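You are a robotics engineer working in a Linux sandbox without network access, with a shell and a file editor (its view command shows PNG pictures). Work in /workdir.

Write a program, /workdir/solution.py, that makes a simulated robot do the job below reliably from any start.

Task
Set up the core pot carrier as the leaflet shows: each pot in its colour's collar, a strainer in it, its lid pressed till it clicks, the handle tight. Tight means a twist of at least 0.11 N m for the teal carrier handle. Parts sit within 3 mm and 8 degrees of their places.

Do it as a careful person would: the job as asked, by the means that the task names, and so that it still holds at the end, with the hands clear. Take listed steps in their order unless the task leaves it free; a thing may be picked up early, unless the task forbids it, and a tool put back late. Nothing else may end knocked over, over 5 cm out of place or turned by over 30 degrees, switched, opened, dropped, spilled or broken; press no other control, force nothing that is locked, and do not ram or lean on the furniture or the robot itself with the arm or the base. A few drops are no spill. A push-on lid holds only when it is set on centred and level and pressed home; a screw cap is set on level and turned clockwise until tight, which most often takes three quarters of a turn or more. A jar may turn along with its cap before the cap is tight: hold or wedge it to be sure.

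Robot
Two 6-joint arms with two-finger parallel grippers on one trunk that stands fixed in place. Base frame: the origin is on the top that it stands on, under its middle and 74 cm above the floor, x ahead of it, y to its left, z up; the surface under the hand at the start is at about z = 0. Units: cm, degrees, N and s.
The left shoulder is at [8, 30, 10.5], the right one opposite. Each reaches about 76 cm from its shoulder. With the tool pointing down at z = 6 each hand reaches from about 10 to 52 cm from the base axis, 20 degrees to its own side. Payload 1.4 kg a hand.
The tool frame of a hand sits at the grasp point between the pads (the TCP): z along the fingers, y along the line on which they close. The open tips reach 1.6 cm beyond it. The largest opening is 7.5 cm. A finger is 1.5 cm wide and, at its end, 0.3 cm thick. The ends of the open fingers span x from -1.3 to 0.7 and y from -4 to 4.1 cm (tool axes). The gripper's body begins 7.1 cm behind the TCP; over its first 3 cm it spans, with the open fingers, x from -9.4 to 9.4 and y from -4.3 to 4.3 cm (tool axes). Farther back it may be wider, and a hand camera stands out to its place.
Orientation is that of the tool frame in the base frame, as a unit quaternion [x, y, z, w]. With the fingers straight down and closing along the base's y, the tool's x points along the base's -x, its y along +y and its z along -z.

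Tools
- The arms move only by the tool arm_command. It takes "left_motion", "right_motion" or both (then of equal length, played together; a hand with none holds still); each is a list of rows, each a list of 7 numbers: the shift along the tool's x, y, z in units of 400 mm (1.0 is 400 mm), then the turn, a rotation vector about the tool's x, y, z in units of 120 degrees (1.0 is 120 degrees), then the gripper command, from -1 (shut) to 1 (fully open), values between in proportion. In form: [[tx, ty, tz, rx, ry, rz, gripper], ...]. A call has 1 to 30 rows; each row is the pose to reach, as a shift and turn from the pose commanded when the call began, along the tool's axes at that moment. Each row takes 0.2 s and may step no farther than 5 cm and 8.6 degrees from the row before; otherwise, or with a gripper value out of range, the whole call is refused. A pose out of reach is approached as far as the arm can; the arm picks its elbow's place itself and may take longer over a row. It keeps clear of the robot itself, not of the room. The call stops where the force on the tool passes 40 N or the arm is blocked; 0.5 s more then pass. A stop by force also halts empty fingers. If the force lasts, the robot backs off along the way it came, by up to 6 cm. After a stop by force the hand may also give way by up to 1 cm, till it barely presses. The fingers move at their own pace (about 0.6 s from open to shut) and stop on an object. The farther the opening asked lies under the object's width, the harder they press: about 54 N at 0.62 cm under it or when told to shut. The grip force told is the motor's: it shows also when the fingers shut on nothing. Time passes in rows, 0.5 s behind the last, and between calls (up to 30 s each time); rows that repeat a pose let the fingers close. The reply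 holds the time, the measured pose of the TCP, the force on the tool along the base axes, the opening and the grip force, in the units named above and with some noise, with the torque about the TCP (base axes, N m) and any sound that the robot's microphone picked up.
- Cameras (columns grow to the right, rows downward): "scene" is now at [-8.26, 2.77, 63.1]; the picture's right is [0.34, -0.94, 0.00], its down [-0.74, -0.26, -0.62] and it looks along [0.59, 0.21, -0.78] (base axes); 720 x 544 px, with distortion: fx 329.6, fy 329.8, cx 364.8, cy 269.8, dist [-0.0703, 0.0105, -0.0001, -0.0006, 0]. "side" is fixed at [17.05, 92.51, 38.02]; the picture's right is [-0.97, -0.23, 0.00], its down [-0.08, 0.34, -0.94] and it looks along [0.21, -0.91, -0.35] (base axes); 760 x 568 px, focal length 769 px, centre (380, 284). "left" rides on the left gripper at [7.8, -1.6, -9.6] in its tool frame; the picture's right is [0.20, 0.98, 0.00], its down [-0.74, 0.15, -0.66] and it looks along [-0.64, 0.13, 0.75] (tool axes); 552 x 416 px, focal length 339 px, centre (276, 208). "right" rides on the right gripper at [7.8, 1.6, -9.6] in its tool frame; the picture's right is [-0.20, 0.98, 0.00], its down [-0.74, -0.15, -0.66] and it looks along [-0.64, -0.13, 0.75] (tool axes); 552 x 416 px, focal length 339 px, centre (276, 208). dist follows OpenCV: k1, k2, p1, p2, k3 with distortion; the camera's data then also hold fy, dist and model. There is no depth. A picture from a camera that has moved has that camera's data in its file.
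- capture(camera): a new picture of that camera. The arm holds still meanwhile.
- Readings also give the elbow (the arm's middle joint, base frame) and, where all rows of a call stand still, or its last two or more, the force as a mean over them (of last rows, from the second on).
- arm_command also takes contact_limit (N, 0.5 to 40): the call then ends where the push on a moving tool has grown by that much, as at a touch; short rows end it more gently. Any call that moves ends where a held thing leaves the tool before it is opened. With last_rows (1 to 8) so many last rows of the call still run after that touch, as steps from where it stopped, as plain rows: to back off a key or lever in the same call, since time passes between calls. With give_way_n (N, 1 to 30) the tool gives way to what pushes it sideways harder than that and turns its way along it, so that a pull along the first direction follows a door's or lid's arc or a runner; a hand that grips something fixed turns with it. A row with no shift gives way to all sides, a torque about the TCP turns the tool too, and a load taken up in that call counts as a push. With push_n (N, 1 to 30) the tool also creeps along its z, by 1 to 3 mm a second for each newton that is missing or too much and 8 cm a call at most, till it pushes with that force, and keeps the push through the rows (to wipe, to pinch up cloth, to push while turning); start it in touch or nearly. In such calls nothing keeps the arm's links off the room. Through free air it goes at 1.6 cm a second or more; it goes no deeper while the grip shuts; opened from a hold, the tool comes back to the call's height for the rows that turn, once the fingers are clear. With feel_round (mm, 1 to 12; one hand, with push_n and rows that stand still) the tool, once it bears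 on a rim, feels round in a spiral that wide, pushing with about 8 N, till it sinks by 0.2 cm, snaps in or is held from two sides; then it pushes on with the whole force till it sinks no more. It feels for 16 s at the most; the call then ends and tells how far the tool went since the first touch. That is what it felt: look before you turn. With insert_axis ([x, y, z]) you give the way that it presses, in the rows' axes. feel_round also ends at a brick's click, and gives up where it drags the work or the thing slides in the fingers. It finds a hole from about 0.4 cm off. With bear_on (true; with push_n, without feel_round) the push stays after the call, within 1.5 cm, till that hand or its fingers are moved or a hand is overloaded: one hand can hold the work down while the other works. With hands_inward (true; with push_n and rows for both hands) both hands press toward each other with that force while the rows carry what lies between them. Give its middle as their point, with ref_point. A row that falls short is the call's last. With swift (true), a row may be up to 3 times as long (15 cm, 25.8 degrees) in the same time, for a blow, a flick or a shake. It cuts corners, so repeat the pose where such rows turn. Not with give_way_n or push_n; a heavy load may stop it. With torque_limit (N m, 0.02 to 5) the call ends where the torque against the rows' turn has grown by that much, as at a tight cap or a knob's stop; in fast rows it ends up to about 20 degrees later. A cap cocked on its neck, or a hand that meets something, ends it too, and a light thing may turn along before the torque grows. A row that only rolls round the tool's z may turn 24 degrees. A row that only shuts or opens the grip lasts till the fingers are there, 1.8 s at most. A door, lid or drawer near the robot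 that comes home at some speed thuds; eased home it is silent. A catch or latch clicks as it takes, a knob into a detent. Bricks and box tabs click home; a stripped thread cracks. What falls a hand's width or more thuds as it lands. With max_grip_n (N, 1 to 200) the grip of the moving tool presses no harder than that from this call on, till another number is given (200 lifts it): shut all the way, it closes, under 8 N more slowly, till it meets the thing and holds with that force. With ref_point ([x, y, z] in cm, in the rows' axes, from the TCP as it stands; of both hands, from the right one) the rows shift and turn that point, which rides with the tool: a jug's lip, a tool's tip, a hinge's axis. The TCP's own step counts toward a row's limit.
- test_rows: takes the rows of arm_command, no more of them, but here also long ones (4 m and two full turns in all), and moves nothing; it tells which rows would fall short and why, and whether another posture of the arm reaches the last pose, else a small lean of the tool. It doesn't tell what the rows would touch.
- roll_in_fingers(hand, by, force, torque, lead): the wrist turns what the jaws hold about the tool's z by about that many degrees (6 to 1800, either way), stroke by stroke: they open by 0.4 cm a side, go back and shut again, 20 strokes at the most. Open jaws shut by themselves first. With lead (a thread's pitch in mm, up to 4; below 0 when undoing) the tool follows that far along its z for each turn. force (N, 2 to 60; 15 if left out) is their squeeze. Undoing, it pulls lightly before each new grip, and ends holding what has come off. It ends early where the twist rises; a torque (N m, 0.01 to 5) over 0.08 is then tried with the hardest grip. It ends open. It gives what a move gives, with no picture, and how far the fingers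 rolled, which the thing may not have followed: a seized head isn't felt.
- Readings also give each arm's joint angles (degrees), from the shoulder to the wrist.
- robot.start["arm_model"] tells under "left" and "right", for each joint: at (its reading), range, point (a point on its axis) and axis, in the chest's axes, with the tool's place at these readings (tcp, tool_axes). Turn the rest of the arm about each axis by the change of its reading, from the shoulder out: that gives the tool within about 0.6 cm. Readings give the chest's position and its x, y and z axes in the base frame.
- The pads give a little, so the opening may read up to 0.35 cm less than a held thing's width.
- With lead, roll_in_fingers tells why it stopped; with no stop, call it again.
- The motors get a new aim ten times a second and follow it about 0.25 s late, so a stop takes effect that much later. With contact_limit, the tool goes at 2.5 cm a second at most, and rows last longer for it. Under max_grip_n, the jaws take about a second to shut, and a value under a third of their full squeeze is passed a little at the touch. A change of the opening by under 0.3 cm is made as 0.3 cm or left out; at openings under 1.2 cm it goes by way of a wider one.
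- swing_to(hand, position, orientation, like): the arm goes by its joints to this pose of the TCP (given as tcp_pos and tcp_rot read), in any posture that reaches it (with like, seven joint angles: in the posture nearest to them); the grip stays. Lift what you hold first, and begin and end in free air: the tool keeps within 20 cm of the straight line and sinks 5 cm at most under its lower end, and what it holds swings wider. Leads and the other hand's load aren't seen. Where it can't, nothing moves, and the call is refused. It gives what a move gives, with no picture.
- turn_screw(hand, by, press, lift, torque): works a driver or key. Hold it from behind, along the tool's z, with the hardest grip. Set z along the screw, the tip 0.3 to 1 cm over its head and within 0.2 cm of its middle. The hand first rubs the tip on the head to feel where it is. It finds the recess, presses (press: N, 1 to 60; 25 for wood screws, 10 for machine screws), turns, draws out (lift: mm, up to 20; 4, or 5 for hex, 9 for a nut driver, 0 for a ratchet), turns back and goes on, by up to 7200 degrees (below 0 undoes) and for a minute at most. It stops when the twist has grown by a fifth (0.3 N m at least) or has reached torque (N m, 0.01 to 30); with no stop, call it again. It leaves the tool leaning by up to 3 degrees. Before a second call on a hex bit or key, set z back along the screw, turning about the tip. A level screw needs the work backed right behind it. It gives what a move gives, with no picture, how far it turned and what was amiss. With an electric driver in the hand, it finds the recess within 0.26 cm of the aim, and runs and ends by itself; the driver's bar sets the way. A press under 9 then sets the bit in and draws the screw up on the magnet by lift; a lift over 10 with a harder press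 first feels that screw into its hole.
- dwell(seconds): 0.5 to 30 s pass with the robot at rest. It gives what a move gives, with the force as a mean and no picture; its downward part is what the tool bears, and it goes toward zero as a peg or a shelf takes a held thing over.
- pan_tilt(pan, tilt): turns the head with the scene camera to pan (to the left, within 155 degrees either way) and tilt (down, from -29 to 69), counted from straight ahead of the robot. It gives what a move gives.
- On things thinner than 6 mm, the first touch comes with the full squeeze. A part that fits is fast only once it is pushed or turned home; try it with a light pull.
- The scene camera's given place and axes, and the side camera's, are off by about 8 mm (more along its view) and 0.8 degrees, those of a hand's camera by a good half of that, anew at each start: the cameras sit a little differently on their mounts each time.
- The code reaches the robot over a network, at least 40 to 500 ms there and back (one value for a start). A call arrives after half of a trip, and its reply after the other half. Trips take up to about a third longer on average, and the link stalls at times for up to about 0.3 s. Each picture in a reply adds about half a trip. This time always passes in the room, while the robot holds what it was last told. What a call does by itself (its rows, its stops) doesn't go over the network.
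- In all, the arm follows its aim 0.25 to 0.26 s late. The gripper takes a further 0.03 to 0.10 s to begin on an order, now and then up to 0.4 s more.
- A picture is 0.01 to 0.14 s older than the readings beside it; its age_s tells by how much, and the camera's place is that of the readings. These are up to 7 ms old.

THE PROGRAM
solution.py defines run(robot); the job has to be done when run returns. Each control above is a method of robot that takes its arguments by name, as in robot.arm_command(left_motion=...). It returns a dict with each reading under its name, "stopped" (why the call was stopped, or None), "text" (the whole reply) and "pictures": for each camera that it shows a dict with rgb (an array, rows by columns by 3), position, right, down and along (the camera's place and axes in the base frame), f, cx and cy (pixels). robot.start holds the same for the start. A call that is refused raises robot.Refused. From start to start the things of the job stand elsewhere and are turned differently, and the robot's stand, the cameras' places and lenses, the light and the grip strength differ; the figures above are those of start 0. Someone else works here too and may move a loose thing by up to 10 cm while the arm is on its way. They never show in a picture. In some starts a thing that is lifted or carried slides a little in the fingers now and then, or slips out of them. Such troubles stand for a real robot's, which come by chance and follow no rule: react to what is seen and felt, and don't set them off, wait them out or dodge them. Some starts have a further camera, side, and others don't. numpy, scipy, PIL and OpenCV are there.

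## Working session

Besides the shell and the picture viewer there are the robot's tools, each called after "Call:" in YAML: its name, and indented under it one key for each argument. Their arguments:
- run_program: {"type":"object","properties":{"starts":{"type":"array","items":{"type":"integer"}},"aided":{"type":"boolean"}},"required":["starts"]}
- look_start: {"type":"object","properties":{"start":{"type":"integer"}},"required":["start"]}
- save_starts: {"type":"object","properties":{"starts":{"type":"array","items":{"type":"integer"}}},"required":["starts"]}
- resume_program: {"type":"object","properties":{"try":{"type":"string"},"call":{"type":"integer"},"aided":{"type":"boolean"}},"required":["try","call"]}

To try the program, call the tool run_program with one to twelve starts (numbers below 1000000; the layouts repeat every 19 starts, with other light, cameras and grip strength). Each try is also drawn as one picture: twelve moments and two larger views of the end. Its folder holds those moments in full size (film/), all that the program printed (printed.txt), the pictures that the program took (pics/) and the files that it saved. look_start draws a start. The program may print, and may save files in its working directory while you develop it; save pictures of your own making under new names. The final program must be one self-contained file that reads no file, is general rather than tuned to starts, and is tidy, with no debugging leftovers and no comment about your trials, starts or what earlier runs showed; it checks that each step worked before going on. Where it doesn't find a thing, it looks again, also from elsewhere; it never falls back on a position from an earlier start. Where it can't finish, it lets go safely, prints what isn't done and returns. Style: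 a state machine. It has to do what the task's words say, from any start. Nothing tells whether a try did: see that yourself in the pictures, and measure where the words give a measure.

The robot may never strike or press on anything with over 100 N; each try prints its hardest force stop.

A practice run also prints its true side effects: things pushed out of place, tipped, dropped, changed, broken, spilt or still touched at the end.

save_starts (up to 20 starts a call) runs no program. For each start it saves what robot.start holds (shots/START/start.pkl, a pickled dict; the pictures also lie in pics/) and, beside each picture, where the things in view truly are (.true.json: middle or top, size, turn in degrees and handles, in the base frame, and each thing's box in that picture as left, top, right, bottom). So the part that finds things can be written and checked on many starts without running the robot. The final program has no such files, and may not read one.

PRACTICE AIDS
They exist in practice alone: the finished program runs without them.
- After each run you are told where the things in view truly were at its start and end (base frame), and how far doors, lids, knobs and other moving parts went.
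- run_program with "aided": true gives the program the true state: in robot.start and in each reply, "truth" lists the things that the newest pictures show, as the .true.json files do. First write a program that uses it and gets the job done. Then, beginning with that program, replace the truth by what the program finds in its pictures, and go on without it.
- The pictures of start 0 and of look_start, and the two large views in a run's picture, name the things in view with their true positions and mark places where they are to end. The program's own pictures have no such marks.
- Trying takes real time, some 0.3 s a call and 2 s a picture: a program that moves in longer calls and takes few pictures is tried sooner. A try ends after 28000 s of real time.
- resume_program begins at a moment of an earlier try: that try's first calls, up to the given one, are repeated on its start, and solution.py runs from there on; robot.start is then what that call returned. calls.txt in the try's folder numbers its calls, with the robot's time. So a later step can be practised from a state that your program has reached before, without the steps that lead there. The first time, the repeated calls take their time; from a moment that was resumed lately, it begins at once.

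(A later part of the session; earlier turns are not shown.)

```bash
cd /workdir && cat src/b_vision.py
```

```text
# ---------------------------------------------------------------------------------------------- seeing

TABLE_TINT = np.array([0.195, 0.055])  # log of green over red and of green over blue
FINGER = np.array([(0.65, 0, 1.6), (-0.65, 0, 1.6), (0.65, 0.3, 1.6), (-0.65, 0.3, 1.6), (0.7, 0.8, 0), (-2.0, 0, 0),
                   (0.8, 2.2, -2.5), (-4.4, 0, -2.0), (0.9, 3.4, -4.8), (0.9, 0, -4.8), (-9.4, 0, -4.6)])


class Balance:
    """Keeps a camera's colour gains, taken from the table top whenever enough of it is in view."""

    def __init__(self):
        self.gains = np.ones(3, np.float32)

    def __call__(self, rgb):
        pixels = cv2.GaussianBlur(rgb, (0, 0), 1.5)[::3, ::3].reshape(-1, 3) + 1
        tint = np.log(pixels[:, 1:2] / pixels[:, ::2])
        table = (abs(tint.mean(1) - 0.14) < 0.06) & (abs(tint[:, 0] - tint[:, 1] - 0.14) < 0.28) & (pixels[:, 1] > 90)
        if table.mean() > 0.04:
            middle = np.median(tint[table], 0)
            for _ in range(4):
                near = table & (np.linalg.norm(tint - middle, axis=1) < 0.05)
                middle = tint[near].mean(0) if near.any() else middle
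            if near.mean() > 0.03:
                cast = middle - TABLE_TINT
                self.gains = np.float32(np.exp([cast[0], 0, cast[1]]) * 180 / np.percentile(pixels[near, 1], 80))
        return rgb * self.gains


class View:
    """A picture with the believed pose of its camera."""

    def __init__(self, picture, camera):
        self.camera, self.pose = camera, camera.pose()
        self.focal = np.array([picture["f"], picture.get("fy", picture["f"])])
        self.centre = np.array([picture["cx"], picture["cy"]]) - 0.5
        self.lens = np.array(picture.get("dist", np.zeros(5)), float)
        rgb = camera.balance(np.asarray(picture["rgb"], np.float32))
        self.rgb = cv2.GaussianBlur(rgb, (0, 0), 0.7)
        self.hsv = cv2.split(cv2.cvtColor(cv2.GaussianBlur(rgb, (0, 0), 1.0) / 255, cv2.COLOR_RGB2HSV))
        self.clear = np.ones(rgb.shape[:2], np.float32)
        self.maps = {}

    def project(self, points):
        q = (np.asarray(points) - self.pose.p) @ self.pose.R
        xy = np.clip(q[..., :2] / np.maximum(q[..., 2:], 0.1), -50, 50)
        r2 = np.minimum(np.sum(xy * xy, -1, keepdims=True), 3)
        return xy * (1 + r2 * (self.lens[0] + r2 * self.lens[1])) * self.focal + self.centre

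    def rays(self, pixels):
        xy = seen = (np.asarray(pixels, float) - self.centre) / self.focal
        for _ in range(8):
            r2 = np.sum(xy * xy, -1, keepdims=True)
            xy = seen / (1 + r2 * (self.lens[0] + r2 * self.lens[1]))
        return unit(np.concatenate([xy, np.ones_like(xy[..., :1])], -1)) @ self.pose.R.T

    def on_level(self, pixels, z):
        """Where the rays through the pixels meet the level z."""
        rays = self.rays(pixels)
        return self.pose.p + rays * (z - self.pose.p[2]) / np.minimum(rays[..., 2:], -1e-3)

    def blind(self, points, margin=3):
        """Marks what the hull of the points covers as not to be trusted."""
        depth = (points - self.pose.p) @ self.pose.axis - 1.0
        front, back = points[depth > 0], points[depth <= 0, None]
        if len(front):
            share = depth[depth > 0] / (depth[depth > 0] - depth[depth <= 0, None])
            points = np.vstack([front, *(front + share[..., None] * (back - front))])
            hull = cv2.convexHull(np.round(self.project(points)).astype(np.int32))
            cv2.fillConvexPoly(self.clear, hull, 0)
            cv2.polylines(self.clear, [hull], True, 0, 2 * margin)

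    @staticmethod
    def sample(image, pixels):
        flat = np.float32(pixels).reshape(-1, 2)
        grid = np.resize(flat, (len(flat) // 512 + 1, 512, 2))
        values = cv2.remap(image, grid, None, cv2.INTER_LINEAR, borderMode=cv2.BORDER_CONSTANT)
        return values.reshape((-1,) + image.shape[2:])[:len(flat)].reshape(np.shape(pixels)[:-1] + image.shape[2:])

    def like(self, stuff):
        """For each pixel, from 0 to 1, how much it looks like the stuff."""
        if stuff not in self.maps:
            hue, sat, val = self.hsv

            def tone(middle, inner, outer):
                return ramp(abs(wrap(hue - middle)), outer, inner)

            if stuff in HUES:
                width = dict(red=9, orange=8, yellow=9, teal=10, blue=12).get(stuff, 18)
                found = tone(HUES[stuff], width, width + 7) * ramp(sat, 0.28, 0.42) * ramp(sat * val, 0.03, 0.06)
            elif stuff.startswith("faint "):
                found = tone(HUES[stuff[6:]], 10, 18) * ramp(sat, 0.10, 0.30) * ramp(sat * val, 0.03, 0.06)
            elif stuff == "lid":
                found = tone(205, 14, 24) * ramp(sat, 0.09, 0.15) * ramp(sat, 0.55, 0.42) * ramp(val, 0.17, 0.26)
            elif stuff == "strainer":
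                found = ramp(sat, 0.16, 0.10) * ramp(val, 0.26, 0.38)
            elif stuff == "disc":
                found = ramp(sat, 0.13, 0.07) * ramp(val, 0.3, 0.45)
            elif stuff == "table":
                found = tone(158, 22, 35) * ramp(sat, 0.07, 0.12) * ramp(sat, 0.42, 0.32) * ramp(val, 0.22, 0.32)
            elif stuff == "tray":
                found = ramp(sat * val, 0.09, 0.05) * ramp(val, 0.40, 0.32)
            elif stuff == "paper":
                found = tone(45, 25, 45) * ramp(sat, 0.015, 0.04) * ramp(sat, 0.3, 0.22) * ramp(val, 0.3, 0.45)
            elif stuff == "cloth":
                found = tone(335, 14, 22) * ramp(sat, 0.14, 0.22) * ramp(sat, 0.7, 0.6)
            else:
                found = np.maximum(self.like("table"), self.like("tray"))
            self.maps[stuff] = np.float32(found)
        return self.maps[stuff]


class Drum:
    """A cylinder along the z of its frame; with a bore it is open at the top, or at the bottom if it is a lid."""

    def __init__(self, stuff, radius, low, high, bore=0.0, middle=(0, 0), through=False, weight=1.0):
        self.stuff, self.radius, self.low, self.high, self.bore = stuff, radius, low, high, bore
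        self.middle, self.through, self.weight = np.array([middle[0], middle[1], 0.0]), through, weight

    def distance(self, points):
        out = span(points, self.middle) - self.radius
        up = np.maximum(points[..., 2] - self.high, self.low - points[..., 2])
        return np.hypot(np.maximum(out, 0), np.maximum(up, 0)) + np.minimum(np.maximum(out, up), 0)

    def hides(self, points, eye):
        """Which points it covers as seen from eye, all in its own frame."""
        start, way = points - self.middle, eye - points
        a = np.sum(way[:, :2] ** 2, 1) + 1e-9
        b = np.sum(start[:, :2] * way[:, :2], 1)
        square = b * b - a * (np.sum(start[:, :2] ** 2, 1) - self.radius ** 2)
        root, rise = np.sqrt(np.maximum(square, 0)), np.where(abs(way[:, 2]) < 1e-6, 1e-6, way[:, 2])
        ends = (np.array([[self.low], [self.high]]) - start[:, 2]) / rise
        enter = np.maximum(np.maximum((-b - root) / a, ends.min(0)), 0.002)
        return (square > 0) & (enter < np.minimum(np.minimum((-b + root) / a, ends.max(0)), 1))

    def edges(self, eye):
        """Points on its visible edges, their tangents, the ways out of it, and which are creases."""
        ring = heading(np.arange(0, 360, 7.5 if self.radius < 5 else 4))
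        along = np.cross(UP, ring)
        sight = eye - self.middle
        near_z, far_z = (self.high, self.low) if sight[2] > (self.low + self.high) / 2 else (self.low, self.high)
        capped = not self.low < sight[2] < self.high
        facing = (ring @ sight - self.radius) / np.linalg.norm(sight - UP * near_z)
        end = UP * np.sign(near_z - far_z)
        parts = [(ring * self.radius + UP * far_z, along, ring - end, facing > 0.04, False),
                 (ring * self.radius + UP * near_z, along, ring + end, (facing < -0.04) & capped, False),
                 (ring * self.radius + UP * near_z, along, ring - end, (facing > 0.2) & capped, True),
                 (ring * self.radius + UP * near_z, along, ring + end, (facing > 0.04) & (not capped), False)]
        if self.bore and capped and near_z == (self.low if self.stuff == "lid" else self.high):
            parts.append((ring * self.bore + UP * near_z, along, -ring, facing > 0.25, not self.through))
            if self.through:
                parts.append((ring * self.bore + UP * far_z, along, -ring, facing < -0.3, False))
            else:
                parts.append((ring * self.bore + UP * near_z, along, -ring, facing <= 0.25, True))
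        away = np.hypot(sight[0], sight[1])
        if away > 1.2 * self.radius and self.high - self.low > 1:
            levels = np.arange(self.low + 0.2, self.high - 0.1, 0.2)[:, None] * UP
            for sign in (-1, 1):
                out = np.tile(heading(bearing(sight) + sign * np.degrees(np.arccos(self.radius / away))), (len(levels), 1))
                parts.append((out * self.radius + levels, out * 0 + UP, out, np.ones(len(out), bool), False))
        points, tangents, outs = (np.vstack([part[k][part[3]] for part in parts]) for k in range(3))
        return points + self.middle, tangents, outs, np.concatenate([np.full(part[3].sum(), part[4]) for part in parts])


class Tips:
    """The outline of both fingertips at an opening, as the hand's own camera sees it."""

    stuff, weight = "tray", 1.0
    CORNERS = np.array([(0.48, 0.63, 0), (0.54, 0.275, 1.6), (0.54, 0, 1.6), (-0.59, 0, 1.6), (-2.08, 0.02, 0),
                        (-3.5, 0.14, -1.5)])
    SIDES = ((10, (0, 1, 0)), (3, (1, 0, 1)), (5, (0, -1, 0)), (10, (0, -1, 0)), (10, (0, -1, 0)))

    def __init__(self, opening):
        self.opening = opening

    def edges(self, eye):
        rows = []
        for mirror in ((1, 1, 1), (1, -1, 1)):
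            corners = (self.CORNERS + (0, self.opening / 2, 0)) * mirror
            for first, second, (count, out) in zip(corners, corners[1:], self.SIDES):
                for share in (np.arange(count) + 0.5) / count:
                    rows.append((first + share * (second - first), unit(second - first), np.multiply(out, mirror)))
        return (*np.array(rows).transpose(1, 0, 2), np.zeros(len(rows), bool))


class Fit:
    """A pose found in a picture, what the picture tells about it, and how much of the outline bore it out."""

    def __init__(self, pose, information, hits, count):
        self.pose, self.information, self.hits, self.count = pose, information, hits, count
        self.support, self.merit, self.surprise = hits / max(count, 1), hits - 0.6 * (count - hits), 0.0


def visible_edges(view, drums, pose, screens):
    """The edge samples of drums at pose that neither they nor the screens (drum, pose) hide."""
    eye, rows = pose.inverse()(view.pose.p), []
    for drum in drums:
        points, tangents, outs, crease = drum.edges(eye)
        keep = np.ones(len(points), bool)
        for other in drums:
            if other is not drum and not other.through:
                keep &= ~other.hides(points + 0.03 * outs, eye)
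            if other is not drum and other.stuff == drum.stuff:  # no edge shows against its own colour
                keep &= ~crease & ~other.hides(points + 0.08 * outs, 2 * points - eye)
        rows.append((points[keep], tangents[keep], outs[keep], crease[keep],
                     np.full(keep.sum(), drum.stuff, object), np.full(keep.sum(), drum.weight)))
    points, tangents, outs, crease, stuff, weight = (np.concatenate(column) for column in zip(*rows))
    world = pose(points)
    pixels = view.project(world)
    along = unit(view.project(world + 0.01 * tangents @ pose.R.T) - pixels)
    normals = np.stack([-along[:, 1], along[:, 0]], 1)
    normals *= np.sign(np.sum(normals * (view.project(world + 0.01 * outs @ pose.R.T) - pixels), 1))[:, None]
    keep = np.minimum(view.sample(view.clear, pixels + 3 * normals), view.sample(view.clear, pixels - 3 * normals)) > 0.99
    for drum, place in screens:
        keep &= ~drum.hides(place.inverse()(world), place.inverse()(view.pose.p))
    return points[keep], pixels[keep], normals[keep], crease[keep], stuff[keep], weight[keep]


def search_edges(view, pixels, normals, crease, stuff, reach):
    """Looks along each normal for its edge; gives the offsets in pixels and how sure each is."""
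    steps = np.arange(-reach - 3, reach + 3.01, 0.5)
    lines = pixels[:, None] + steps[:, None] * normals[:, None]
    colour, likeness = view.sample(view.rgb, lines), np.zeros(lines.shape[:2], np.float32)
    for name in set(stuff):
        likeness[stuff == name] = view.sample(view.like(name), lines[stuff == name])
    change = (colour[:, 4:-8] + colour[:, 5:-7] - colour[:, 7:-5] - colour[:, 8:-4]) / 2
    inside = np.maximum(likeness[:, 1:-11], likeness[:, 3:-9])
    outside = np.minimum(likeness[:, 11:-1], likeness[:, 12:])
    strength = np.where(crease[:, None], np.maximum(change.sum(2), 0) * 0.58, np.linalg.norm(change, axis=2))
    plain = crease | (stuff == "strainer")
    merit = strength * (0.1 + inside * np.where(plain[:, None], 1.0, 1.0 - 0.8 * outside))
    steps = steps[6:-6]
    merit *= np.exp(-0.5 * (steps / reach) ** 2) * (view.sample(view.clear, lines[:, 6:-6]) > 0.99)
    merit[:, 1:-1] *= (strength[:, 1:-1] >= strength[:, :-2]) & (strength[:, 1:-1] > strength[:, 2:])
    best, row = merit[:, 1:-1].argmax(1) + 1, np.arange(len(pixels))
    before, peak, after = strength[row, best - 1], strength[row, best], strength[row, best + 1]
    offset = steps[best] + np.clip(0.25 * (before - after) / np.minimum(before - 2 * peak + after, -1e-6), -0.5, 0.5)
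    return offset, ramp(merit[row, best], 2.0, 9.0)


def pose_slopes(view, world, pivot):
    """How the pixels of points move with a step of the frame at pivot that carries them."""
    pixels = view.project(world)
    by_shift = np.stack([(view.project(world + 1e-3 * e) - pixels) / 1e-3 for e in np.eye(3)], -1)
    return np.concatenate([by_shift, np.cross((world - pivot)[:, None], by_shift)], -1)


def spread(shift, tilt, pivot=(0, 0, 0)):
    """A covariance for steps of a pose that tilts about a pivot, which is given from its origin."""
    lever = np.block([[np.eye(3), skew(pivot)], [np.zeros((3, 3)), np.eye(3)]])
    return lever @ np.diag(np.r_[np.broadcast_to(shift, 3), np.radians(np.broadcast_to(tilt, 3))] ** 2) @ lever.T


def fit_outline(view, drums, prior, doubt, screens=(), reaches=(7, 5, 3, 2.5, 2), start=None):
    """Moves the drums from prior (doubt is its covariance) till their edges lie on the picture's."""
    pose, stiffness = start or prior, np.linalg.inv(doubt)
    for reach in reaches:
        points, pixels, normals, crease, stuff, weight = visible_edges(view, drums, pose, screens)
        if len(points) < 12:
            return Fit(pose, np.zeros((6, 6)), 0, len(points))
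        offset, sure = search_edges(view, pixels, normals, crease, stuff, reach)
        targets, width = pixels + offset[:, None] * normals, max(0.7, 0.3 * reach)
        for _ in range(4):
            world = pose(points)
            miss = np.sum((targets - view.project(world)) * normals, 1)
            slopes = np.einsum("ni,nij->nj", normals, pose_slopes(view, world, pose.p))
            weights = weight * sure / (1 + (miss / width) ** 2) ** 2 / max(1.0, width) ** 2
            information = slopes.T @ (slopes * weights[:, None])
            pull = slopes.T @ (weights * miss) - stiffness @ pose.step_from(prior)
            pose = pose.moved(np.linalg.solve(information + stiffness, pull))
    return Fit(pose, information, float(np.sum(sure * (abs(miss) < 1.2))), len(points))


def template_score(view, places, samples, stuff):
    """Mean likeness of the samples (toward the camera, across, up) round each place, and the share in view."""
    toward = heading(bearing(view.pose.p - places))
    frames = np.stack([toward, np.cross(UP, toward), toward * 0 + UP], 1)
    pixels = view.project(places[:, None] + np.asarray(samples, float) @ frames)
    clear = view.sample(view.clear, pixels)
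    return (view.sample(view.like(stuff), pixels) * clear).sum(1) / np.maximum(clear.sum(1), 1), clear.mean(1)


def arc(radius, z, first=0, last=330, step=30):
    return heading(np.arange(first, last + 1, step)) * radius + UP * z


def collar_offset(colour):
    return heading(-60.0 * COLOURS.index(colour)) * COLLAR_CIRCLE


def part_drums(kind, colour=None):
    if kind == "handle":
        return [Drum("teal", *piece) for piece in HANDLE]
    radius, height, bore = SHAPES[kind]
    return [Drum(colour or kind, radius, 0, height, bore)]


def carrier_drums(filled):
    """The disc and its collars; filled tells for each colour the kinds that are in place."""
    drums = [Drum("disc", DISC_RADIUS, DISC_TOP - 0.01, DISC_TOP, through=True, weight=0.4)]
    return drums + [Drum(colour, COLLAR_OUTER, DISC_TOP, COLLAR_TOP, 0 if filled[colour] else COLLAR_INNER,
                         collar_offset(colour), not filled[colour]) for colour in COLOURS]


def search_disc(view, filled, around, extent):
    """Finds the ring of colours near a place. Gives its rough pose, its score and the collars' places."""
    step, maps = 0.3, []
    grid = level_grid(around, extent + 8, step)
    for colour in COLOURS:
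        stuff = "faint " + colour if np.linalg.norm(view.pose.p - at_height(around, 0)) > 40 else colour
        tinted = cv2.dilate(view.like(stuff), np.ones((25, 25), np.uint8))
        near = view.sample(tinted, view.project(grid + heading(bearing(view.pose.p - grid)) * 1.9 + UP * 2)) > 0.5
        near |= view.sample(tinted, view.project(grid + UP * 3)) > 0.5
        if filled[colour]:
            inner = np.vstack([arc(1.9, 2.2, -90, 90), arc(2.05, 1.7, -60, 60), arc(1.6, 2.7, -60, 60)])
            outer = np.vstack([arc(2.7, DISC_TOP, -90, 90), arc(1.0, SEAT["lid"] + 1.8)[:12 * ("lid" in filled[colour])]])
            if "lid" not in filled[colour]:
                inner = np.vstack([inner, arc(1.5, POT_RIM, -90, 90)])
                outer = np.vstack([outer, arc(2.2, POT_RIM, 120, 240)])
        else:
            inner = np.vstack([arc(1.88, COLLAR_TOP), arc(2.05, 1.75, -60, 60)])
            outer = np.vstack([arc(0.5, 1.75), arc(2.7, DISC_TOP, -90, 90), arc(2.7, COLLAR_TOP, 90, 270)])
        score = np.zeros(grid.shape[:2], np.float32)
        if near.any():
            found, share = template_score(view, grid[near], inner, stuff)
            spill = template_score(view, grid[near], outer, stuff)[0]
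            score[near] = np.maximum(found - 1.5 * spill, 0) * ramp(share, 0.15, 0.7)
        maps.append(cv2.GaussianBlur(score, (0, 0), 0.7))
    wide = [cv2.GaussianBlur(cv2.dilate(m, np.ones((3, 3), np.uint8)), (0, 0), 1.0) for m in maps]
    pad, best = int(7 / step), (-1, None)
    for yaw in np.arange(0.0, 360, 3):
        shifts = [np.round((about(2, yaw) @ collar_offset(c))[:2] / step).astype(int) + pad for c in COLOURS]
        size = len(grid) - 2 * pad
        total = sum(m[i:i + size, j:j + size] for m, (i, j) in zip(wide, shifts))
        i, j = np.unravel_index(total.argmax(), total.shape)
        if total[i, j] > best[0]:
            best = (float(total[i, j]), upright(grid[i + pad, j + pad], yaw))
    collars = {}
    for colour, score in zip(COLOURS, maps):
        score = score * (span(grid, best[1](collar_offset(colour))) < 1.3)
        if score.max() > 0.3:
            top = score > 0.85 * score.max()
            collars[colour] = np.average(grid[top], 0, score[top])
    return best[1], best[0], collars


def pose_from_collars(view, collars, prior, doubt, start):
    """The disc's pose that puts its collars where they were seen."""
    pose, stiffness = start, np.linalg.inv(doubt)
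    points = np.array([collar_offset(c) for c in collars]) + 2 * UP
    targets = view.project(np.array(list(collars.values())) + 2 * UP)
    for _ in range(6):
        miss = targets - view.project(pose(points))
        slopes = pose_slopes(view, pose(points), pose.p).reshape(-1, 6)
        weights = np.repeat(1 / (9 + np.sum(miss ** 2, 1) / 4), 2)
        pull = slopes.T @ (weights * miss.ravel()) - stiffness @ pose.step_from(prior)
        pose = pose.moved(np.linalg.solve(slopes.T @ (slopes * weights[:, None]) + stiffness, pull))
    return pose


def level_grid(around, extent, step):
    ticks = np.arange(-extent, extent + step / 2, step)
    return np.stack(np.meshgrid(ticks + around[0], ticks + around[1], [0.0], indexing="ij"), -1)[:, :, 0]


def search_standing(view, kind, stuff, places):
    """The places where an upright part seems to stand, the likeliest first."""
    radius, height, _ = SHAPES[kind]
    places = places[view.sample(view.like(stuff), view.project(places + UP * 0.7 * height)) > 0.3]
    if not len(places):
        return []
    inner = np.vstack([arc(radius - 0.2, height, 0, 320, 40), arc(radius, 0.5, -60, 60), arc(radius, height - 0.4, -60, 60),
                       arc(radius / 2, height, 0, 270, 90)])
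    outer = np.vstack([arc(radius + 0.6, 0.0, -90, 90), arc(radius + 0.6, height, 90, 270),
                       arc(radius + 0.5, height / 2, 90, 270, 180)])
    found, share = template_score(view, places, inner, stuff)
    score = (found - 1.2 * template_score(view, places, outer, stuff)[0]) * ramp(share, 0.3, 0.7)
    peaks = []
    while score.max() > 0.3 and len(peaks) < 12:
        near = span(places, places[score.argmax()]) < 1.6 * radius
        top = near & (score > 0.9 * score.max())
        peaks.append(np.average(places[top], 0, score[top]))
        score[near] = 0
    return peaks


def patches(mask, least):
    """The pixels (column, row) of each connected patch, the largest first."""
    _, labels, stats, _ = cv2.connectedComponentsWithStats(np.uint8(mask))
    order = 1 + np.argsort(-stats[1:, cv2.CC_STAT_AREA])
    return [np.argwhere(labels == k)[:, ::-1] for k in order if stats[k, cv2.CC_STAT_AREA] >= least]


def table_outline(view):
    """Points round the part of the table top that is in view."""
    mask = cv2.morphologyEx(np.uint8(view.like("table") > 0.8), cv2.MORPH_OPEN, np.ones((9, 9), np.uint8))
    found = patches(mask, 2500)
    return np.float32(view.on_level(np.vstack(found)[::7], 0.0)[:, :2]) if found else np.zeros((0, 2), np.float32)


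LEAFLET_WIDTH, LEAFLET_HEIGHT, LEAFLET_LEAN = 41.5, 30.0, 28.0


def search_leaflet(view):
    """The frame of the leaflet's face, at the middle of its foot with x into it, or None."""
    def face(across, up):
        return np.array([(0, a * LEAFLET_WIDTH / 2, u) for a in across for u in up]) @ about(1, LEAFLET_LEAN).T

    row = np.linspace(-0.95, 0.95, 12)
    paper = cv2.dilate(view.like("paper"), np.ones((5, 5), np.uint8))
    groups = ((face(row, (4, 11, 18, 25, 28.5)), paper, 1.5), (face((-1.12, 1.12), (4, 11, 18, 25)), paper, -0.7),
              (face(row, (0.6, 1.5)), view.like("table"), -1.0), (face(row, (0,)) - (0.6, 0, 0), view.like("table"), 0.6),
              (face((-1.06, 1.06), (0.5, 2)), view.like("table"), 0.3), (face((-0.97, 0.97), (0.8, 2)), view.like("table"), -0.3))
    seeds = np.argwhere(cv2.blur(paper, (61, 61)) > 0.45)[::50, ::-1]
    if not len(seeds):
        return None
    seeds = view.on_level(seeds, LEAFLET_HEIGHT * 0.45)
    seeds = seeds[span(seeds, np.zeros(3)) < 95]
    if not len(seeds):
        return None
    place = np.median(seeds, 0)
    yaw = bearing(place)
    for extent, step, turns in ((18, 1.5, np.arange(-60, 61, 5)), (2, 0.33, np.arange(-5, 5.1, 1))):
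        places, scores = level_grid(place, extent, step).reshape(-1, 3), []
        for change in turns:
            scores.append(0)
            for points, image, weight in groups:
                pixels = view.project(places[:, None] + points @ about(2, yaw + change).T)
                clear = view.sample(view.clear, pixels)
                scores[-1] += weight * (view.sample(image, pixels) * clear).sum(1) / (clear.sum(1) + 1)
        k, m = np.unravel_index(np.argmax(scores), np.shape(scores))
        place, yaw = places[m], yaw + turns[k]
    return Pose(about(2, yaw) @ about(1, LEAFLET_LEAN), place) if np.max(scores) > 1.0 else None
```

```bash
cd /workdir && ls runs | tail -30 && cat dev/ins.py && python dev/ins.py lid runs/019* | head -50
```

```text
006_start1
007_start1
008_start0
008_start1
009_start1
010_start1
010_start2
010_start3
010_start4
011_start0
011_start4
011_start8
011_start9
012_start9
013_start9
014_start9
015_start0
015_start13
015_start2
015_start8
016_start0
016_start2
017_start0
017_start2
017_start8
018_start0
018_start2
019_start1
019_start3
019_start5
import sys,re
kind=sys.argv[1]
for run in sys.argv[2:]:
    L=open(f'/workdir/runs/{run}/notes.txt').read().split('\n'); last=None
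    num=lambda s:[float(x) for x in re.findall(r'-?\d+\.?\d*',s)]
    for i,l in enumerate(L):
        if 'miss' in l: last=l
        if l.startswith('INSERT') and kind in l:
            j=i+1; out=[]
            g=lambda l:'z%.2f tilt%s m%s'%(num(l.split(' at ')[1])[2],l.split('tilt')[1].split()[0],l.split('miss')[1].strip().replace(' ',',').replace(',,',',').replace('[,','['))
            while not L[j][:1].isupper():
                if ' arm ' in L[j]: out.append('F%.0f'%num(L[j].split(' F ')[1])[2]+'(%s)'%L[j].split()[4])
                if 'miss' in L[j]: out.append(g(L[j]))
                j+=1
            nxt=L[j].split()[0][:3]
            if nxt=='REL' and kind!='handle':
                k=j
                while not(L[k].startswith('CHECK')): k+=1
                k+=1; c=[]
                while not L[k][:1].isupper():
                    if kind+' sup' in L[k] and 'loc' in L[k]: c.append('%s z%.2f t%s'%(L[k].split()[0],num(L[k].split(' at ')[1])[2],L[k].split('tilt')[1].split()[0]))
                    k+=1
                nxt+=' '+' '.join(c[-1:])
            print(run[4:],l.split()[1],g(last),'->',' '.join(out),nxt)Traceback (most recent call last):
  File "/workdir/dev/ins.py", line 4, in <module>
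    L=open(f'/workdir/runs/{run}/notes.txt').read().split('\n'); last=None
      ~~~~^^^^^^^^^^^^^^^^^^^^^^^^^^^^^^^^^^
FileNotFoundError: [Errno 2] No such file or directory: '/workdir/runs/runs/019_start1/notes.txt'
```

```bash
cd /workdir && python dev/ins.py lid 019_start1 019_start3 019_start5 018_start0 018_start2 | cut -c1-170 | head -60
```

```text
start1 t643 z4.64 tilt0.1 m[0.,,-0.03] -> F4(n3) z4.52 tilt0.7 m[0.19,0.11] REL ok z3.82 t0.4
start1 t703 z4.61 tilt0.2 m[-0.03,-0.08] -> F4(n3) z4.54 tilt0.3 m[-0.,-0.] REL 
start1 t854 z5.21 tilt0.5 m[-0.07,-0.05] -> F8(n3) F-1(n5) ALI
start1 t863 z5.15 tilt0.4 m[-0.15,-0.04] -> F7(n3) F-0(n5) ALI
start1 t871 z4.68 tilt5.8 m[-0.55,-0.04] -> F3(n3) z4.61 tilt2.2 m[-0.54,-0.02] F-1(n6) CAR
start1 t887 z4.74 tilt0.3 m[0.2,-0.02] -> F4(n3) z4.67 tilt0.3 m[0.17,-0.04] REL ok z4.40 t27.7
start1 t912 z4.88 tilt0.4 m[0.03,0.04] -> F5(n3) z4.82 tilt0.4 m[0.01,0.02] F-1(n4) ALI
start1 t919 z4.68 tilt0.2 m[0.03,0.03] -> F5(n3) z4.64 tilt0.2 m[0.09,-0.04] REL ok z4.64 t3.7
start1 t946 z4.57 tilt0.2 m[0.15,0.06] -> F4(n3) z4.54 tilt0.3 m[0.14,0.04] REL ok z4.35 t3.7
start1 t996 z4.79 tilt0.3 m[-0.01,0.03] -> F3(n3) z4.68 tilt0.6 m[0.04,-0.1,] REL ok z4.60 t2.9
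start1 t1028 z4.64 tilt0.6 m[0.12,0.07] -> F4(n3) z4.56 tilt0.8 m[0.1,0.01] REL ok z4.60 t2.3
start1 t1054 z4.60 tilt0.3 m[0.08,-0.02] -> F3(n3) z4.53 tilt0.2 m[0.11,-0.06] REL ok z4.61 t3.9
start1 t1081 z4.60 tilt0.0 m[0.1,0.03] -> F5(n3) z4.55 tilt0.7 m[0.08,0.02] REL ok z4.59 t3.0
start1 t1105 z4.71 tilt0.9 m[0.06,0.01] -> F1(n3) z4.47 tilt1.2 m[0.09,0.07] REL BAD z2.64 t6.7
start1 t1136 z4.75 tilt0.1 m[-0.03,-0.05] -> F5(n3) z4.69 tilt0.1 m[-0.,,-0.06] REL ok z4.55 t0.5
start1 t1164 z4.61 tilt0.1 m[-0.07,-0.03] -> F6(n3) z4.60 tilt0.2 m[-0.07,-0.03] REL ok z4.21 t0.5
start1 t1214 z4.60 tilt0.0 m[-0.05,-0.04] -> F4(n3) z4.57 tilt0.1 m[-0.05,-0.05] REL ok z4.24 t0.4
start1 t1262 z4.59 tilt0.1 m[0.,,-0.06] -> F2(n3) z4.53 tilt0.2 m[0.08,0.01] REL ok z4.52 t0.5
start1 t1284 z4.61 tilt0.2 m[0.03,-0.02] -> F3(n3) z4.57 tilt0.3 m[0.06,0.02] REL ok z4.53 t0.4
start1 t1305 z4.60 tilt0.1 m[-0.03,0.01] -> F6(n3) z4.58 tilt0.3 m[-0.02,0.03] REL ok z4.36 t0.7
start1 t1423 z4.70 tilt0.1 m[-0.01,0.02] -> F4(n3) z4.69 tilt0.1 m[0.,,0.02] REL ok z4.54 t0.7
start1 t1446 z4.61 tilt0.2 m[-0.03,0.02] -> F4(n3) z4.58 tilt0.2 m[-0.01,0.04] REL ok z4.49 t0.5
start1 t1466 z4.66 tilt0.2 m[-0.06,-0.02] -> F4(n3) z4.57 tilt0.2 m[-0.,,0.02] REL ok z4.50 t0.7
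start1 t1487 z4.70 tilt0.2 m[-0.04,0.01] -> F4(n3) z4.57 tilt0.2 m[-0.04,0.02] REL ok z4.34 t0.7
start1 t1602 z4.64 tilt0.5 m[0.01,-0.12] -> F-1(n3) z4.61 tilt0.5 m[0.,,-0.17] REL ok z4.65 t1.8
start1 t1634 z4.78 tilt0.3 m[-0.01,-0.07] -> F5(n3) z4.65 tilt0.3 m[0.02,-0.02] REL ok z4.58 t0.8
start1 t1659 z4.74 tilt0.3 m[-0.01,-0.06] -> F5(n3) z4.65 tilt0.4 m[0.03,-0.04] REL ok z4.56 t0.5
start1 t1684 z4.77 tilt0.1 m[-0.04,0.03] -> F5(n3) z4.65 tilt0.1 m[0.02,0.06] REL ok z4.58 t0.7
start1 t1710 z4.57 tilt0.0 m[0.01,-0.04] -> F5(n3) z4.56 tilt0.0 m[-0.01,-0.02] REL ok z4.37 t0.3
start1 t1761 z4.85 tilt0.3 m[0.,0.] -> F4(n3) z4.53 tilt0.2 m[0.02,0.01] REL ok z4.36 t0.2
start1 t1906 z5.00 tilt0.8 m[-0.13,0.02] -> F6(n3) F-1(n5) ALI
start1 t1912 z4.96 tilt0.7 m[-0.02,-0.06] -> F6(n4) z4.92 tilt0.1 m[-0.02,-0.08] F-1(n4) ALI
start1 t1918 z4.91 tilt0.2 m[-0.03,-0.02] -> F6(n3) z4.90 tilt0.3 m[-0.03,-0.01] F-2(n6) CAR
start1 t1934 z4.92 tilt0.3 m[-0.09,-0.18] -> F8(n3) z4.91 tilt0.2 m[-0.1,-0.19] F-2(n4) ALI
start1 t1943 z4.92 tilt0.2 m[0.17,-0.28] -> F6(n3) z4.90 tilt0.4 m[0.15,-0.27] F-1(n4) ALI
start1 t1952 z4.92 tilt0.2 m[0.06,-0.24] -> F6(n3) z4.90 tilt0.2 m[0.05,-0.24] F-3(n6) CAR
start1 t1965 z4.90 tilt0.0 m[-0.02,-0.02] -> F7(n3) z4.87 tilt0.1 m[-0.02,0.,] F-2(n4) ALI
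start1 t1971 z4.88 tilt0.1 m[-0.03,-0.,] -> F9(n3) z4.86 tilt0.1 m[-0.01,-0.01] F0(n4) ALI
start1 t1980 z4.87 tilt0.2 m[-0.06,-0.05] -> F7(n3) z4.85 tilt0.2 m[-0.05,-0.05] F-1(n6) CAR
start1 t1995 z4.90 tilt0.1 m[0.12,-0.24] -> F6(n3) z4.87 tilt0.3 m[0.1,-0.24] F-1(n4) ALI
start1 t2004 z4.90 tilt0.0 m[0.1,-0.21] -> F9(n3) z4.88 tilt0.0 m[0.08,-0.21] F0(n4) ALI
start1 t2014 z4.88 tilt0.1 m[0.04,-0.26] -> F7(n3) z4.88 tilt0.2 m[0.04,-0.27] F-2(n6) CAR
start1 t2048 z4.94 tilt0.4 m[0.19,0.03] -> F7(n3) z4.92 tilt0.5 m[0.18,0.02] F-0(n4) ALI
start1 t2057 z4.92 tilt0.2 m[0.12,0.05] -> F9(n3) z4.90 tilt0.2 m[0.11,0.03] F-2(n4) ALI
start1 t2065 z4.95 tilt0.4 m[0.22,0.1,] -> F8(n3) z4.91 tilt0.4 m[0.22,0.07] F-1(n6) CAR
start1 t2080 z4.91 tilt0.3 m[0.02,-0.09] -> F8(n3) z4.88 tilt0.3 m[0.02,-0.1,] F-2(n4) ALI
start1 t2089 z4.90 tilt0.2 m[-0.07,-0.03] -> F6(n3) z4.89 tilt0.2 m[-0.07,-0.02] F-2(n4) ALI
start1 t2095 z4.90 tilt0.2 m[-0.04,-0.03] -> F8(n3) z4.87 tilt0.1 m[-0.03,-0.03] F-1(n6) CAR
start1 t2105 z4.90 tilt0.2 m[0.,,-0.03] -> F8(n3) z4.88 tilt0.5 m[0.02,-0.05] F-1(n4) ALI
start1 t2114 z4.88 tilt0.1 m[-0.07,-0.06] -> F5(n3) z4.86 tilt0.2 m[-0.06,-0.07] F-0(n4) ALI
start1 t2120 z4.87 tilt0.0 m[-0.06,0.03] -> F6(n3) z4.85 tilt0.1 m[-0.05,0.01] F-1(n6) CAR
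start1 t2136 z4.87 tilt0.1 m[0.04,-0.14] -> F7(n3) z4.86 tilt0.3 m[0.03,-0.15] F-1(n4) ALI
start1 t2144 z4.86 tilt0.2 m[0.13,-0.13] -> F8(n3) z4.85 tilt0.2 m[0.13,-0.13] F0(n4) ALI
start1 t2153 z4.86 tilt0.3 m[0.08,-0.24] -> F7(n3) z4.84 tilt0.2 m[0.07,-0.23] F1(n6) CAR
start1 t2182 z4.97 tilt0.1 m[0.03,0.03] -> F6(n4) z4.93 tilt0.4 m[0.04,-0.01] F-1(n4) ALI
start1 t2191 z4.94 tilt0.1 m[0.09,-0.01] -> F9(n3) z4.93 tilt0.3 m[0.09,-0.02] F-1(n4) ALI
start1 t2197 z4.94 tilt0.1 m[0.02,0.07] -> F8(n3) z4.92 tilt0.3 m[0.01,0.07] F-2(n6) CAR
start1 t2210 z4.90 tilt0.2 m[-0.13,-0.1,] -> F9(n3) z4.87 tilt0.1 m[-0.12,-0.1,] F-0(n4) ALI
start1 t2216 z4.91 tilt0.1 m[0.01,-0.05] -> F8(n3) z4.87 tilt0.1 m[0.01,-0.03] F-1(n4) ALI
start1 t2224 z4.87 tilt0.3 m[-0.15,-0.07] -> F7(n3) z4.86 tilt0.3 m[-0.15,-0.07] F-1(n6) CAR
```

```bash
cd /workdir && python dev/ins.py lid 019_start3 019_start5 018_start0 018_start2 017_start0 017_start2 017_start8 016_start0 016_start2| cut -c1-170 | head -70
```

```text
start3 t624 z4.59 tilt0.1 m[0.11,-0.01] -> F2(n3) z4.21 tilt0.2 m[0.16,0.04] REL ok z3.82 t0.3
start3 t670 z4.44 tilt0.4 m[0.1,-0.05] -> F1(n2) z4.24 tilt0.2 m[0.17,0.01] REL ok z3.78 t0.2
start3 t731 z4.58 tilt0.1 m[0.01,-0.06] -> F5(n3) z4.51 tilt0.4 m[0.18,0.01] REL ok z4.19 t18.1
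start3 t754 z4.58 tilt0.3 m[-0.03,-0.02] -> F3(n3) z4.49 tilt0.3 m[0.12,-0.05] REL ok z3.90 t0.2
start3 t792 z4.61 tilt0.3 m[0.08,-0.05] -> F4(n3) z4.54 tilt0.4 m[0.1,-0.01] REL 
start3 t819 z4.70 tilt0.1 m[0.01,-0.02] -> F-1(n3) z3.95 tilt0.2 m[0.05,0.04] REL ok z3.82 t0.1
start3 t853 z4.60 tilt0.1 m[0.09,-0.06] -> F3(n3) z4.45 tilt1.9 m[0.17,0.13] REL ok z3.88 t0.1
start3 t930 z4.70 tilt0.1 m[-0.03,-0.01] -> F1(n3) z4.18 tilt0.0 m[-0.,,0.03] REL ok z3.82 t0.1
start5 t633 z4.61 tilt0.0 m[-0.05,0.13] -> F5(n3) z4.51 tilt0.7 m[0.09,0.18] REL ok z3.89 t0.4
start5 t804 z4.67 tilt0.3 m[-0.1,,0.01] -> F4(n3) z4.61 tilt0.2 m[-0.05,0.02] REL ok z4.40 t33.9
start5 t837 z4.67 tilt0.3 m[-0.06,-0.,] -> F6(n3) z4.58 tilt0.4 m[-0.05,0.05] REL ok z3.82 t0.2
start5 t876 z4.61 tilt0.1 m[-0.07,0.04] -> F3(n3) z4.26 tilt0.2 m[-0.1,-0.01] REL ok z3.90 t0.2
```

```bash
cd /workdir && grep -n "INSERT.*lid" -B14 -A22 runs/019_start3/notes.txt | sed -n 1,10p | head -0; awk '/^INSERT.*lid/{c++} c==3' runs/019_start3/notes.txt | head -30 | cut -c1-220; grep -c . runs/015_start0/notes.txt; python dev/ins.py lid 015_start0 015_start13 015_start2 015_start8 | cut -c1-170 | head -40
```

```text
INSERT t731 lid
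  #484 t732.3 arm r n3 [ 27.82 -11.57   6.7 ] F [ 0.3 -0.1  4.9] Tz -0.02 w 3.67 g 14.5   
  #485 pic 178 right
      ok  disc sup 0.86/178 chi 1 step [-0.03  0.01 -0.01] [-0.   0.1 -0. ] at [ 30.63 -16.46  -0.  ] tilt 0.0
      BAD red pot sup 0.77/17 chi 1 step [ 0.03  0.01 -0.04] [ 0.1  0.6 -0. ] at [ 28.22 -11.45   1.26] tilt 0.9 loc [5.55 0.03 1.26]
      ok  lid sup 0.96/45 chi 0 step [ 0.02  0.   -0.02] [-0. -0. -0.] at [ 28.41 -11.44   4.51] tilt 0.4 loc [-0.15 -0.    2.27] miss [0.18 0.01]
RELEASE t732 lid
  #486 t734.5 arm r n2 [ 27.8  -11.66   6.79] F [1.  0.5 0.9] Tz 0.01 w 4.49 g 0.0   
  #487 t736.0 arm r n4 [ 27.89 -11.84  10.88] F [-0.1  0.7 -0.3] Tz -0.03 w 4.49 g 0.0   
CHECK t736 red lid
  #488 pic 179 right
      ok  disc sup 0.92/189 chi 1 step [ 0.04 -0.07  0.01] [-0.  -0.  -0.1] at [ 30.64 -16.48  -0.  ] tilt 0.0
      BAD red pot sup 0.00/0 chi 0 step [0. 0. 0.] [0. 0. 0.] at [ 28.24 -11.47   1.26] tilt 0.9 loc [5.55 0.03 1.26]
      ok  red lid sup 0.97/69 chi 2 step [0.13 0.03 0.31] [ 11.2 -14.3  -0. ] at [ 28.37 -11.45   4.13] tilt 18.1 loc [ 5.52 -0.1   4.13]
  #489 t738.5 arm r n5 [ 22.24 -15.32  14.24] F [1.4 0.1 1.5] Tz 0.0 w 7.48 g 0.1   
  #490 pic 180 right
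      ok  disc sup 0.86/298 chi 1 step [0.02 0.06 0.04] [ 0.  -0.1  0.2] at [ 30.64 -16.46  -0.  ] tilt 0.0
      ok  disc sup 0.86/299 chi 0 step [-0.01 -0.    0.02] [-0.   0.   0.1] at [ 30.64 -16.46  -0.  ] tilt 0.0
      BAD red pot sup 0.00/6 chi 0 step [0. 0. 0.] [0. 0. 0.] at [ 28.23 -11.46   1.26] tilt 0.9 loc [5.55 0.03 1.26]
      ok  red lid sup 0.92/73 chi 1 step [ 0.08  0.08 -0.1 ] [0.  0.1 0. ] at [ 28.32 -11.43   4.19] tilt 18.1 loc [ 5.54 -0.06  4.19]
CHOOSE t738 lid
APPROACH t738 lid right -> red cost 1.4 take [ 41. -14. 107. 151.   0.   2.] lean 30 leave [ 40.   3. 105. 170.   3.  20.]
  #491 t740.8 arm r n5 [ 27.45 -12.2   10.28] F [0.6 1.  0.2] Tz -0.03 w 5.69 g 0.1   
  #492 pic 181 right
      ok  lid sup 0.97/77 chi 1 step [ 0.1  -0.05 -0.08] [-0.3 -0.4 -0.2] at [ 28.36 -11.44   4.16] tilt 18.2
GRASP t741 lid
  #493 t742.9 arm r n5 [ 27.51 -12.08   6.14] F [-0.2  0.   1. ] Tz 0.03 w 5.69 g 0.0   
  #494 pic 182 right
      ok  lid sup 0.89/79 chi 1 step [0.   0.01 0.06] [ 0.2 -0.4 -0. ] at [ 28.33 -11.45   4.22] tilt 18.4
  #495 t745.7 arm r n2 [ 27.53 -12.18   6.01] F [0.8 0.  0.4] Tz -0.03 w 3.69 g 14.3   
1448
start0 t430 z4.54 tilt0.0 m[0.04,-0.04] -> F6(n3) z4.43 tilt0.2 m[0.04,0.02] REL ok z3.86 t0.7
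start0 t469 z4.62 tilt0.4 m[0.,,0.07] -> F4(n3) z4.43 tilt0.5 m[0.18,0.02] REL ok z3.82 t0.4
start0 t510 z4.54 tilt0.1 m[0.05,0.02] -> F4(n3) z4.39 tilt1.2 m[0.54,-0.16] F-1(n6) CAR
start0 t520 z4.71 tilt0.3 m[-0.,,-0.01] -> F6(n4) z4.43 tilt0.6 m[0.24,0.11] REL ok z3.89 t0.5
start0 t553 z4.58 tilt0.2 m[-0.03,0.01] -> F4(n3) z4.40 tilt1.3 m[0.53,-0.3,] F-1(n6) CAR
start0 t565 z4.48 tilt0.2 m[0.02,-0.05] -> F1(n3) z3.98 tilt0.3 m[0.14,-0.09] REL ok z3.82 t0.2
start0 t607 z4.57 tilt0.1 m[0.04,0.01] -> F4(n3) z4.38 tilt1.8 m[0.32,-0.44] F-1(n6) CAR
start0 t617 z4.71 tilt0.2 m[0.,,-0.07] -> F1(n4) z3.93 tilt0.1 m[0.08,-0.04] REL ok z3.90 t0.5
start0 t658 z4.60 tilt0.1 m[-0.,,0.01] -> F5(n3) z4.47 tilt2.9 m[0.21,0.19] REL ok z3.94 t0.9
start2 t366 z4.57 tilt0.2 m[-0.07,0.,] -> F5(n3) z4.44 tilt1.2 m[0.22,0.15] REL ok z3.92 t0.5
start2 t402 z4.70 tilt0.3 m[-0.07,0.06] -> F6(n4) F-2(n6) CAR
start2 t411 z4.69 tilt0.3 m[0.06,-0.03] -> F1(n4) z3.92 tilt0.4 m[0.05,-0.02] REL ok z3.90 t0.4
start2 t447 z4.72 tilt0.2 m[-0.04,-0.02] -> F4(n4) z4.42 tilt1.2 m[0.29,0.18] REL ok z3.88 t0.2
start2 t482 z4.75 tilt0.3 m[-0.03,0.03] -> F5(n4) z4.35 tilt1.5 m[0.13,0.08] REL ok z4.13 t32.5
start8 t335 z4.70 tilt0.1 m[-0.01,0.02] -> F3(n4) z4.29 tilt13.0 m[0.09,-0.08] REL ok z4.20 t18.4
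start8 t357 z4.61 tilt0.4 m[0.11,-0.06] -> F4(n3) F-1(n5) CAR
start8 t364 z4.62 tilt0.2 m[-0.04,-0.04] -> F4(n3) z4.53 tilt2.6 m[0.6,0.23] F-0(n6) CAR
start8 t371 z4.61 tilt0.4 m[-0.02,-0.02] -> F5(n3) z4.49 tilt1.7 m[0.39,0.13] F-1(n6) CAR
start8 t379 z4.60 tilt0.2 m[-0.02,-0.07] -> F6(n3) z4.51 tilt1.0 m[0.42,0.07] F-1(n6) CAR
start8 t406 z4.64 tilt0.4 m[-0.,,-0.01] -> F3(n3) z3.94 tilt0.2 m[0.04,-0.07] REL ok z3.93 t0.4
start8 t434 z4.63 tilt0.1 m[0.04,-0.02] -> F5(n3) z4.09 tilt6.0 m[0.07,0.05] REL ok z3.83 t0.5
start8 t467 z4.53 tilt0.1 m[0.03,-0.03] -> F2(n3) z3.90 tilt0.1 m[0.08,-0.02] REL ok z3.89 t0.5
start8 t499 z4.60 tilt0.1 m[0.01,-0.07] -> F1(n3) z3.86 tilt0.1 m[0.01,-0.08] REL ok z3.84 t0.7
start8 t527 z4.64 tilt0.1 m[-0.05,0.03] -> F2(n3) z3.87 tilt0.1 m[0.03,0.03] REL ok z3.80 t0.3
start8 t558 z4.59 tilt0.1 m[0.12,-0.03] -> F8(n3) z4.38 tilt5.8 m[0.09,0.31] REL ok z3.89 t0.3
```

```bash
cd /workdir && cat > dev/t33.py <<'E'
import sys,re,glob
rows={}
for f in sorted(glob.glob('/workdir/runs/01[5-9]*/notes.txt')+glob.glob('/workdir/runs/02*/notes.txt')):
    L=open(f).read().split('\n')
    for i,l in enumerate(L):
        if l.startswith('CHECK'):
            name=' '.join(l.split()[2:]); kind=name.split()[-1]; j=i+1; out=[]
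            while not L[j][:1].isupper():
                m=re.match(r'\s+(ok |BAD) '+name+r' sup (\S+)/(\d+)',L[j])
                if m:
                    at=[float(x) for x in re.findall(r'-?\d+\.?\d*',L[j].split(' at ')[1])]
                    out.append('%s%s/%s z%.2f t%.0f'%('' if m[1]=='ok ' else '!',m[2],m[3],at[2],at[3]))
                j+=1
            rows.setdefault(kind,[]).append((f.split('/')[-2],l.split()[1],out,L[j].split()[0]))
for kind in sys.argv[1:]:
    single=[float(r[2][0].split('/')[0]) for r in rows[kind] if len(r[2])==1 and r[2][0][0]!='!']
    print(kind,len(rows[kind]),'single',sorted(single))
    for r in rows[kind]:
        if not(len(r[2])==1 and r[2][0][0]!='!' and float(r[2][0].split('/')[0])>0.8) and not (r[0]=='019_start1' and int(r[1][1:])>900): print('  ',*r)
E
python dev/t33.py pot strainer lid handle | cut -c1-260 | head -80
```

```text
pot 46 single [0.71, 0.72, 0.72, 0.73, 0.73, 0.73, 0.74, 0.74, 0.74, 0.75, 0.75, 0.77, 0.77, 0.77, 0.77, 0.78, 0.78, 0.79, 0.79, 0.79, 0.79, 0.8, 0.8, 0.8, 0.8, 0.8, 0.81, 0.81, 0.81, 0.81, 0.82, 0.83, 0.83, 0.83, 0.83, 0.84, 0.84, 0.84, 0.85, 0.86, 0.86, 0.86
   015_start0 t140 ['0.78/107 z1.21 t1'] CHOOSE
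   015_start13 t78 ['0.75/110 z1.27 t0'] CHOOSE
   015_start13 t108 ['0.77/110 z1.27 t1'] CHOOSE
   015_start13 t165 ['0.73/110 z1.23 t0'] CHOOSE
   015_start13 t191 ['0.71/112 z1.27 t1'] CHOOSE
   015_start13 t220 ['0.79/111 z1.32 t0'] CHOOSE
   015_start2 t110 ['0.74/111 z1.28 t0'] CHOOSE
   015_start2 t130 ['0.79/111 z1.27 t0'] CHOOSE
   015_start2 t176 ['0.80/112 z1.30 t0'] CHOOSE
   015_start8 t102 ['0.72/108 z1.24 t1'] CHOOSE
   015_start8 t146 ['0.80/110 z1.23 t0'] CHOOSE
   015_start8 t169 ['0.74/110 z1.30 t0'] CHOOSE
   016_start2 t58 ['0.73/110 z1.30 t0'] CHOOSE
   017_start2 t61 ['0.75/110 z1.26 t0'] CHOOSE
   019_start1 t177 ['0.72/108 z1.10 t2'] CHOOSE
   019_start1 t224 ['0.78/110 z1.25 t0'] CHOOSE
   019_start1 t299 ['0.79/110 z1.31 t0'] CHOOSE
   019_start1 t325 ['0.77/110 z1.35 t0'] CHOOSE
   019_start3 t69 ['0.73/110 z1.26 t0'] CHOOSE
   019_start3 t114 ['0.79/110 z1.26 t0'] CHOOSE
   019_start3 t159 ['0.77/110 z1.26 t0'] CHOOSE
   019_start5 t95 ['0.77/110 z1.26 t0'] CHOOSE
   019_start5 t123 ['0.80/110 z1.28 t1'] CHOOSE
   019_start5 t143 ['0.80/110 z1.33 t0'] CHOOSE
   019_start5 t171 ['0.80/108 z1.25 t0'] CHOOSE
   019_start5 t196 ['0.74/111 z1.32 t0'] CHOOSE
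strainer 41 single [0.79, 0.79, 0.79, 0.8, 0.8, 0.81, 0.82, 0.82, 0.82, 0.83, 0.83, 0.83, 0.84, 0.85, 0.85, 0.85, 0.85, 0.85, 0.86, 0.86, 0.86, 0.86, 0.86, 0.86, 0.87, 0.87, 0.88, 0.88, 0.88, 0.89, 0.89, 0.9, 0.91, 0.91, 0.92, 0.92, 0.92, 0.94, 0.95, 0.98, 1.0
   015_start8 t294 ['0.79/97 z1.52 t1'] CHOOSE
   019_start1 t619 ['0.79/99 z1.72 t0'] CHOOSE
   019_start3 t465 ['0.79/98 z1.72 t1'] CHOOSE
   019_start3 t492 ['0.80/98 z1.78 t0'] CHOOSE
   019_start5 t584 ['0.80/94 z1.53 t1'] CHOOSE
lid 65 single [0.84, 0.86, 0.86, 0.87, 0.88, 0.89, 0.9, 0.91, 0.91, 0.91, 0.92, 0.92, 0.92, 0.92, 0.93, 0.93, 0.95, 0.95, 0.95, 0.95, 0.95, 0.95, 0.95, 0.96, 0.96, 0.97, 0.97, 0.97, 0.98, 0.98, 0.99, 0.99]
   015_start2 t486 ['0.96/51 z3.91 t28', '0.85/66 z4.13 t32'] CHOOSE
   015_start8 t339 ['0.87/81 z4.17 t18', '0.94/81 z4.20 t18'] CHOOSE
   019_start1 t709 [] TRUTH
   019_start1 t732 [] TRUTH
   019_start1 t892 ['0.92/75 z4.20 t28', '0.95/78 z4.40 t28'] CHOOSE
   019_start3 t736 ['0.97/69 z4.13 t18', '0.92/73 z4.19 t18'] CHOOSE
   019_start3 t797 [] TRUTH
   019_start5 t677 [] TRUTH
   019_start5 t725 [] TRUTH
   019_start5 t779 [] TRUTH
   019_start5 t810 ['0.95/81 z4.29 t34', '0.89/70 z4.40 t34'] CHOOSE
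   019_start5 t913 [] TRUTH
handle 4 single [0.89, 0.92, 0.94, 0.94]
```

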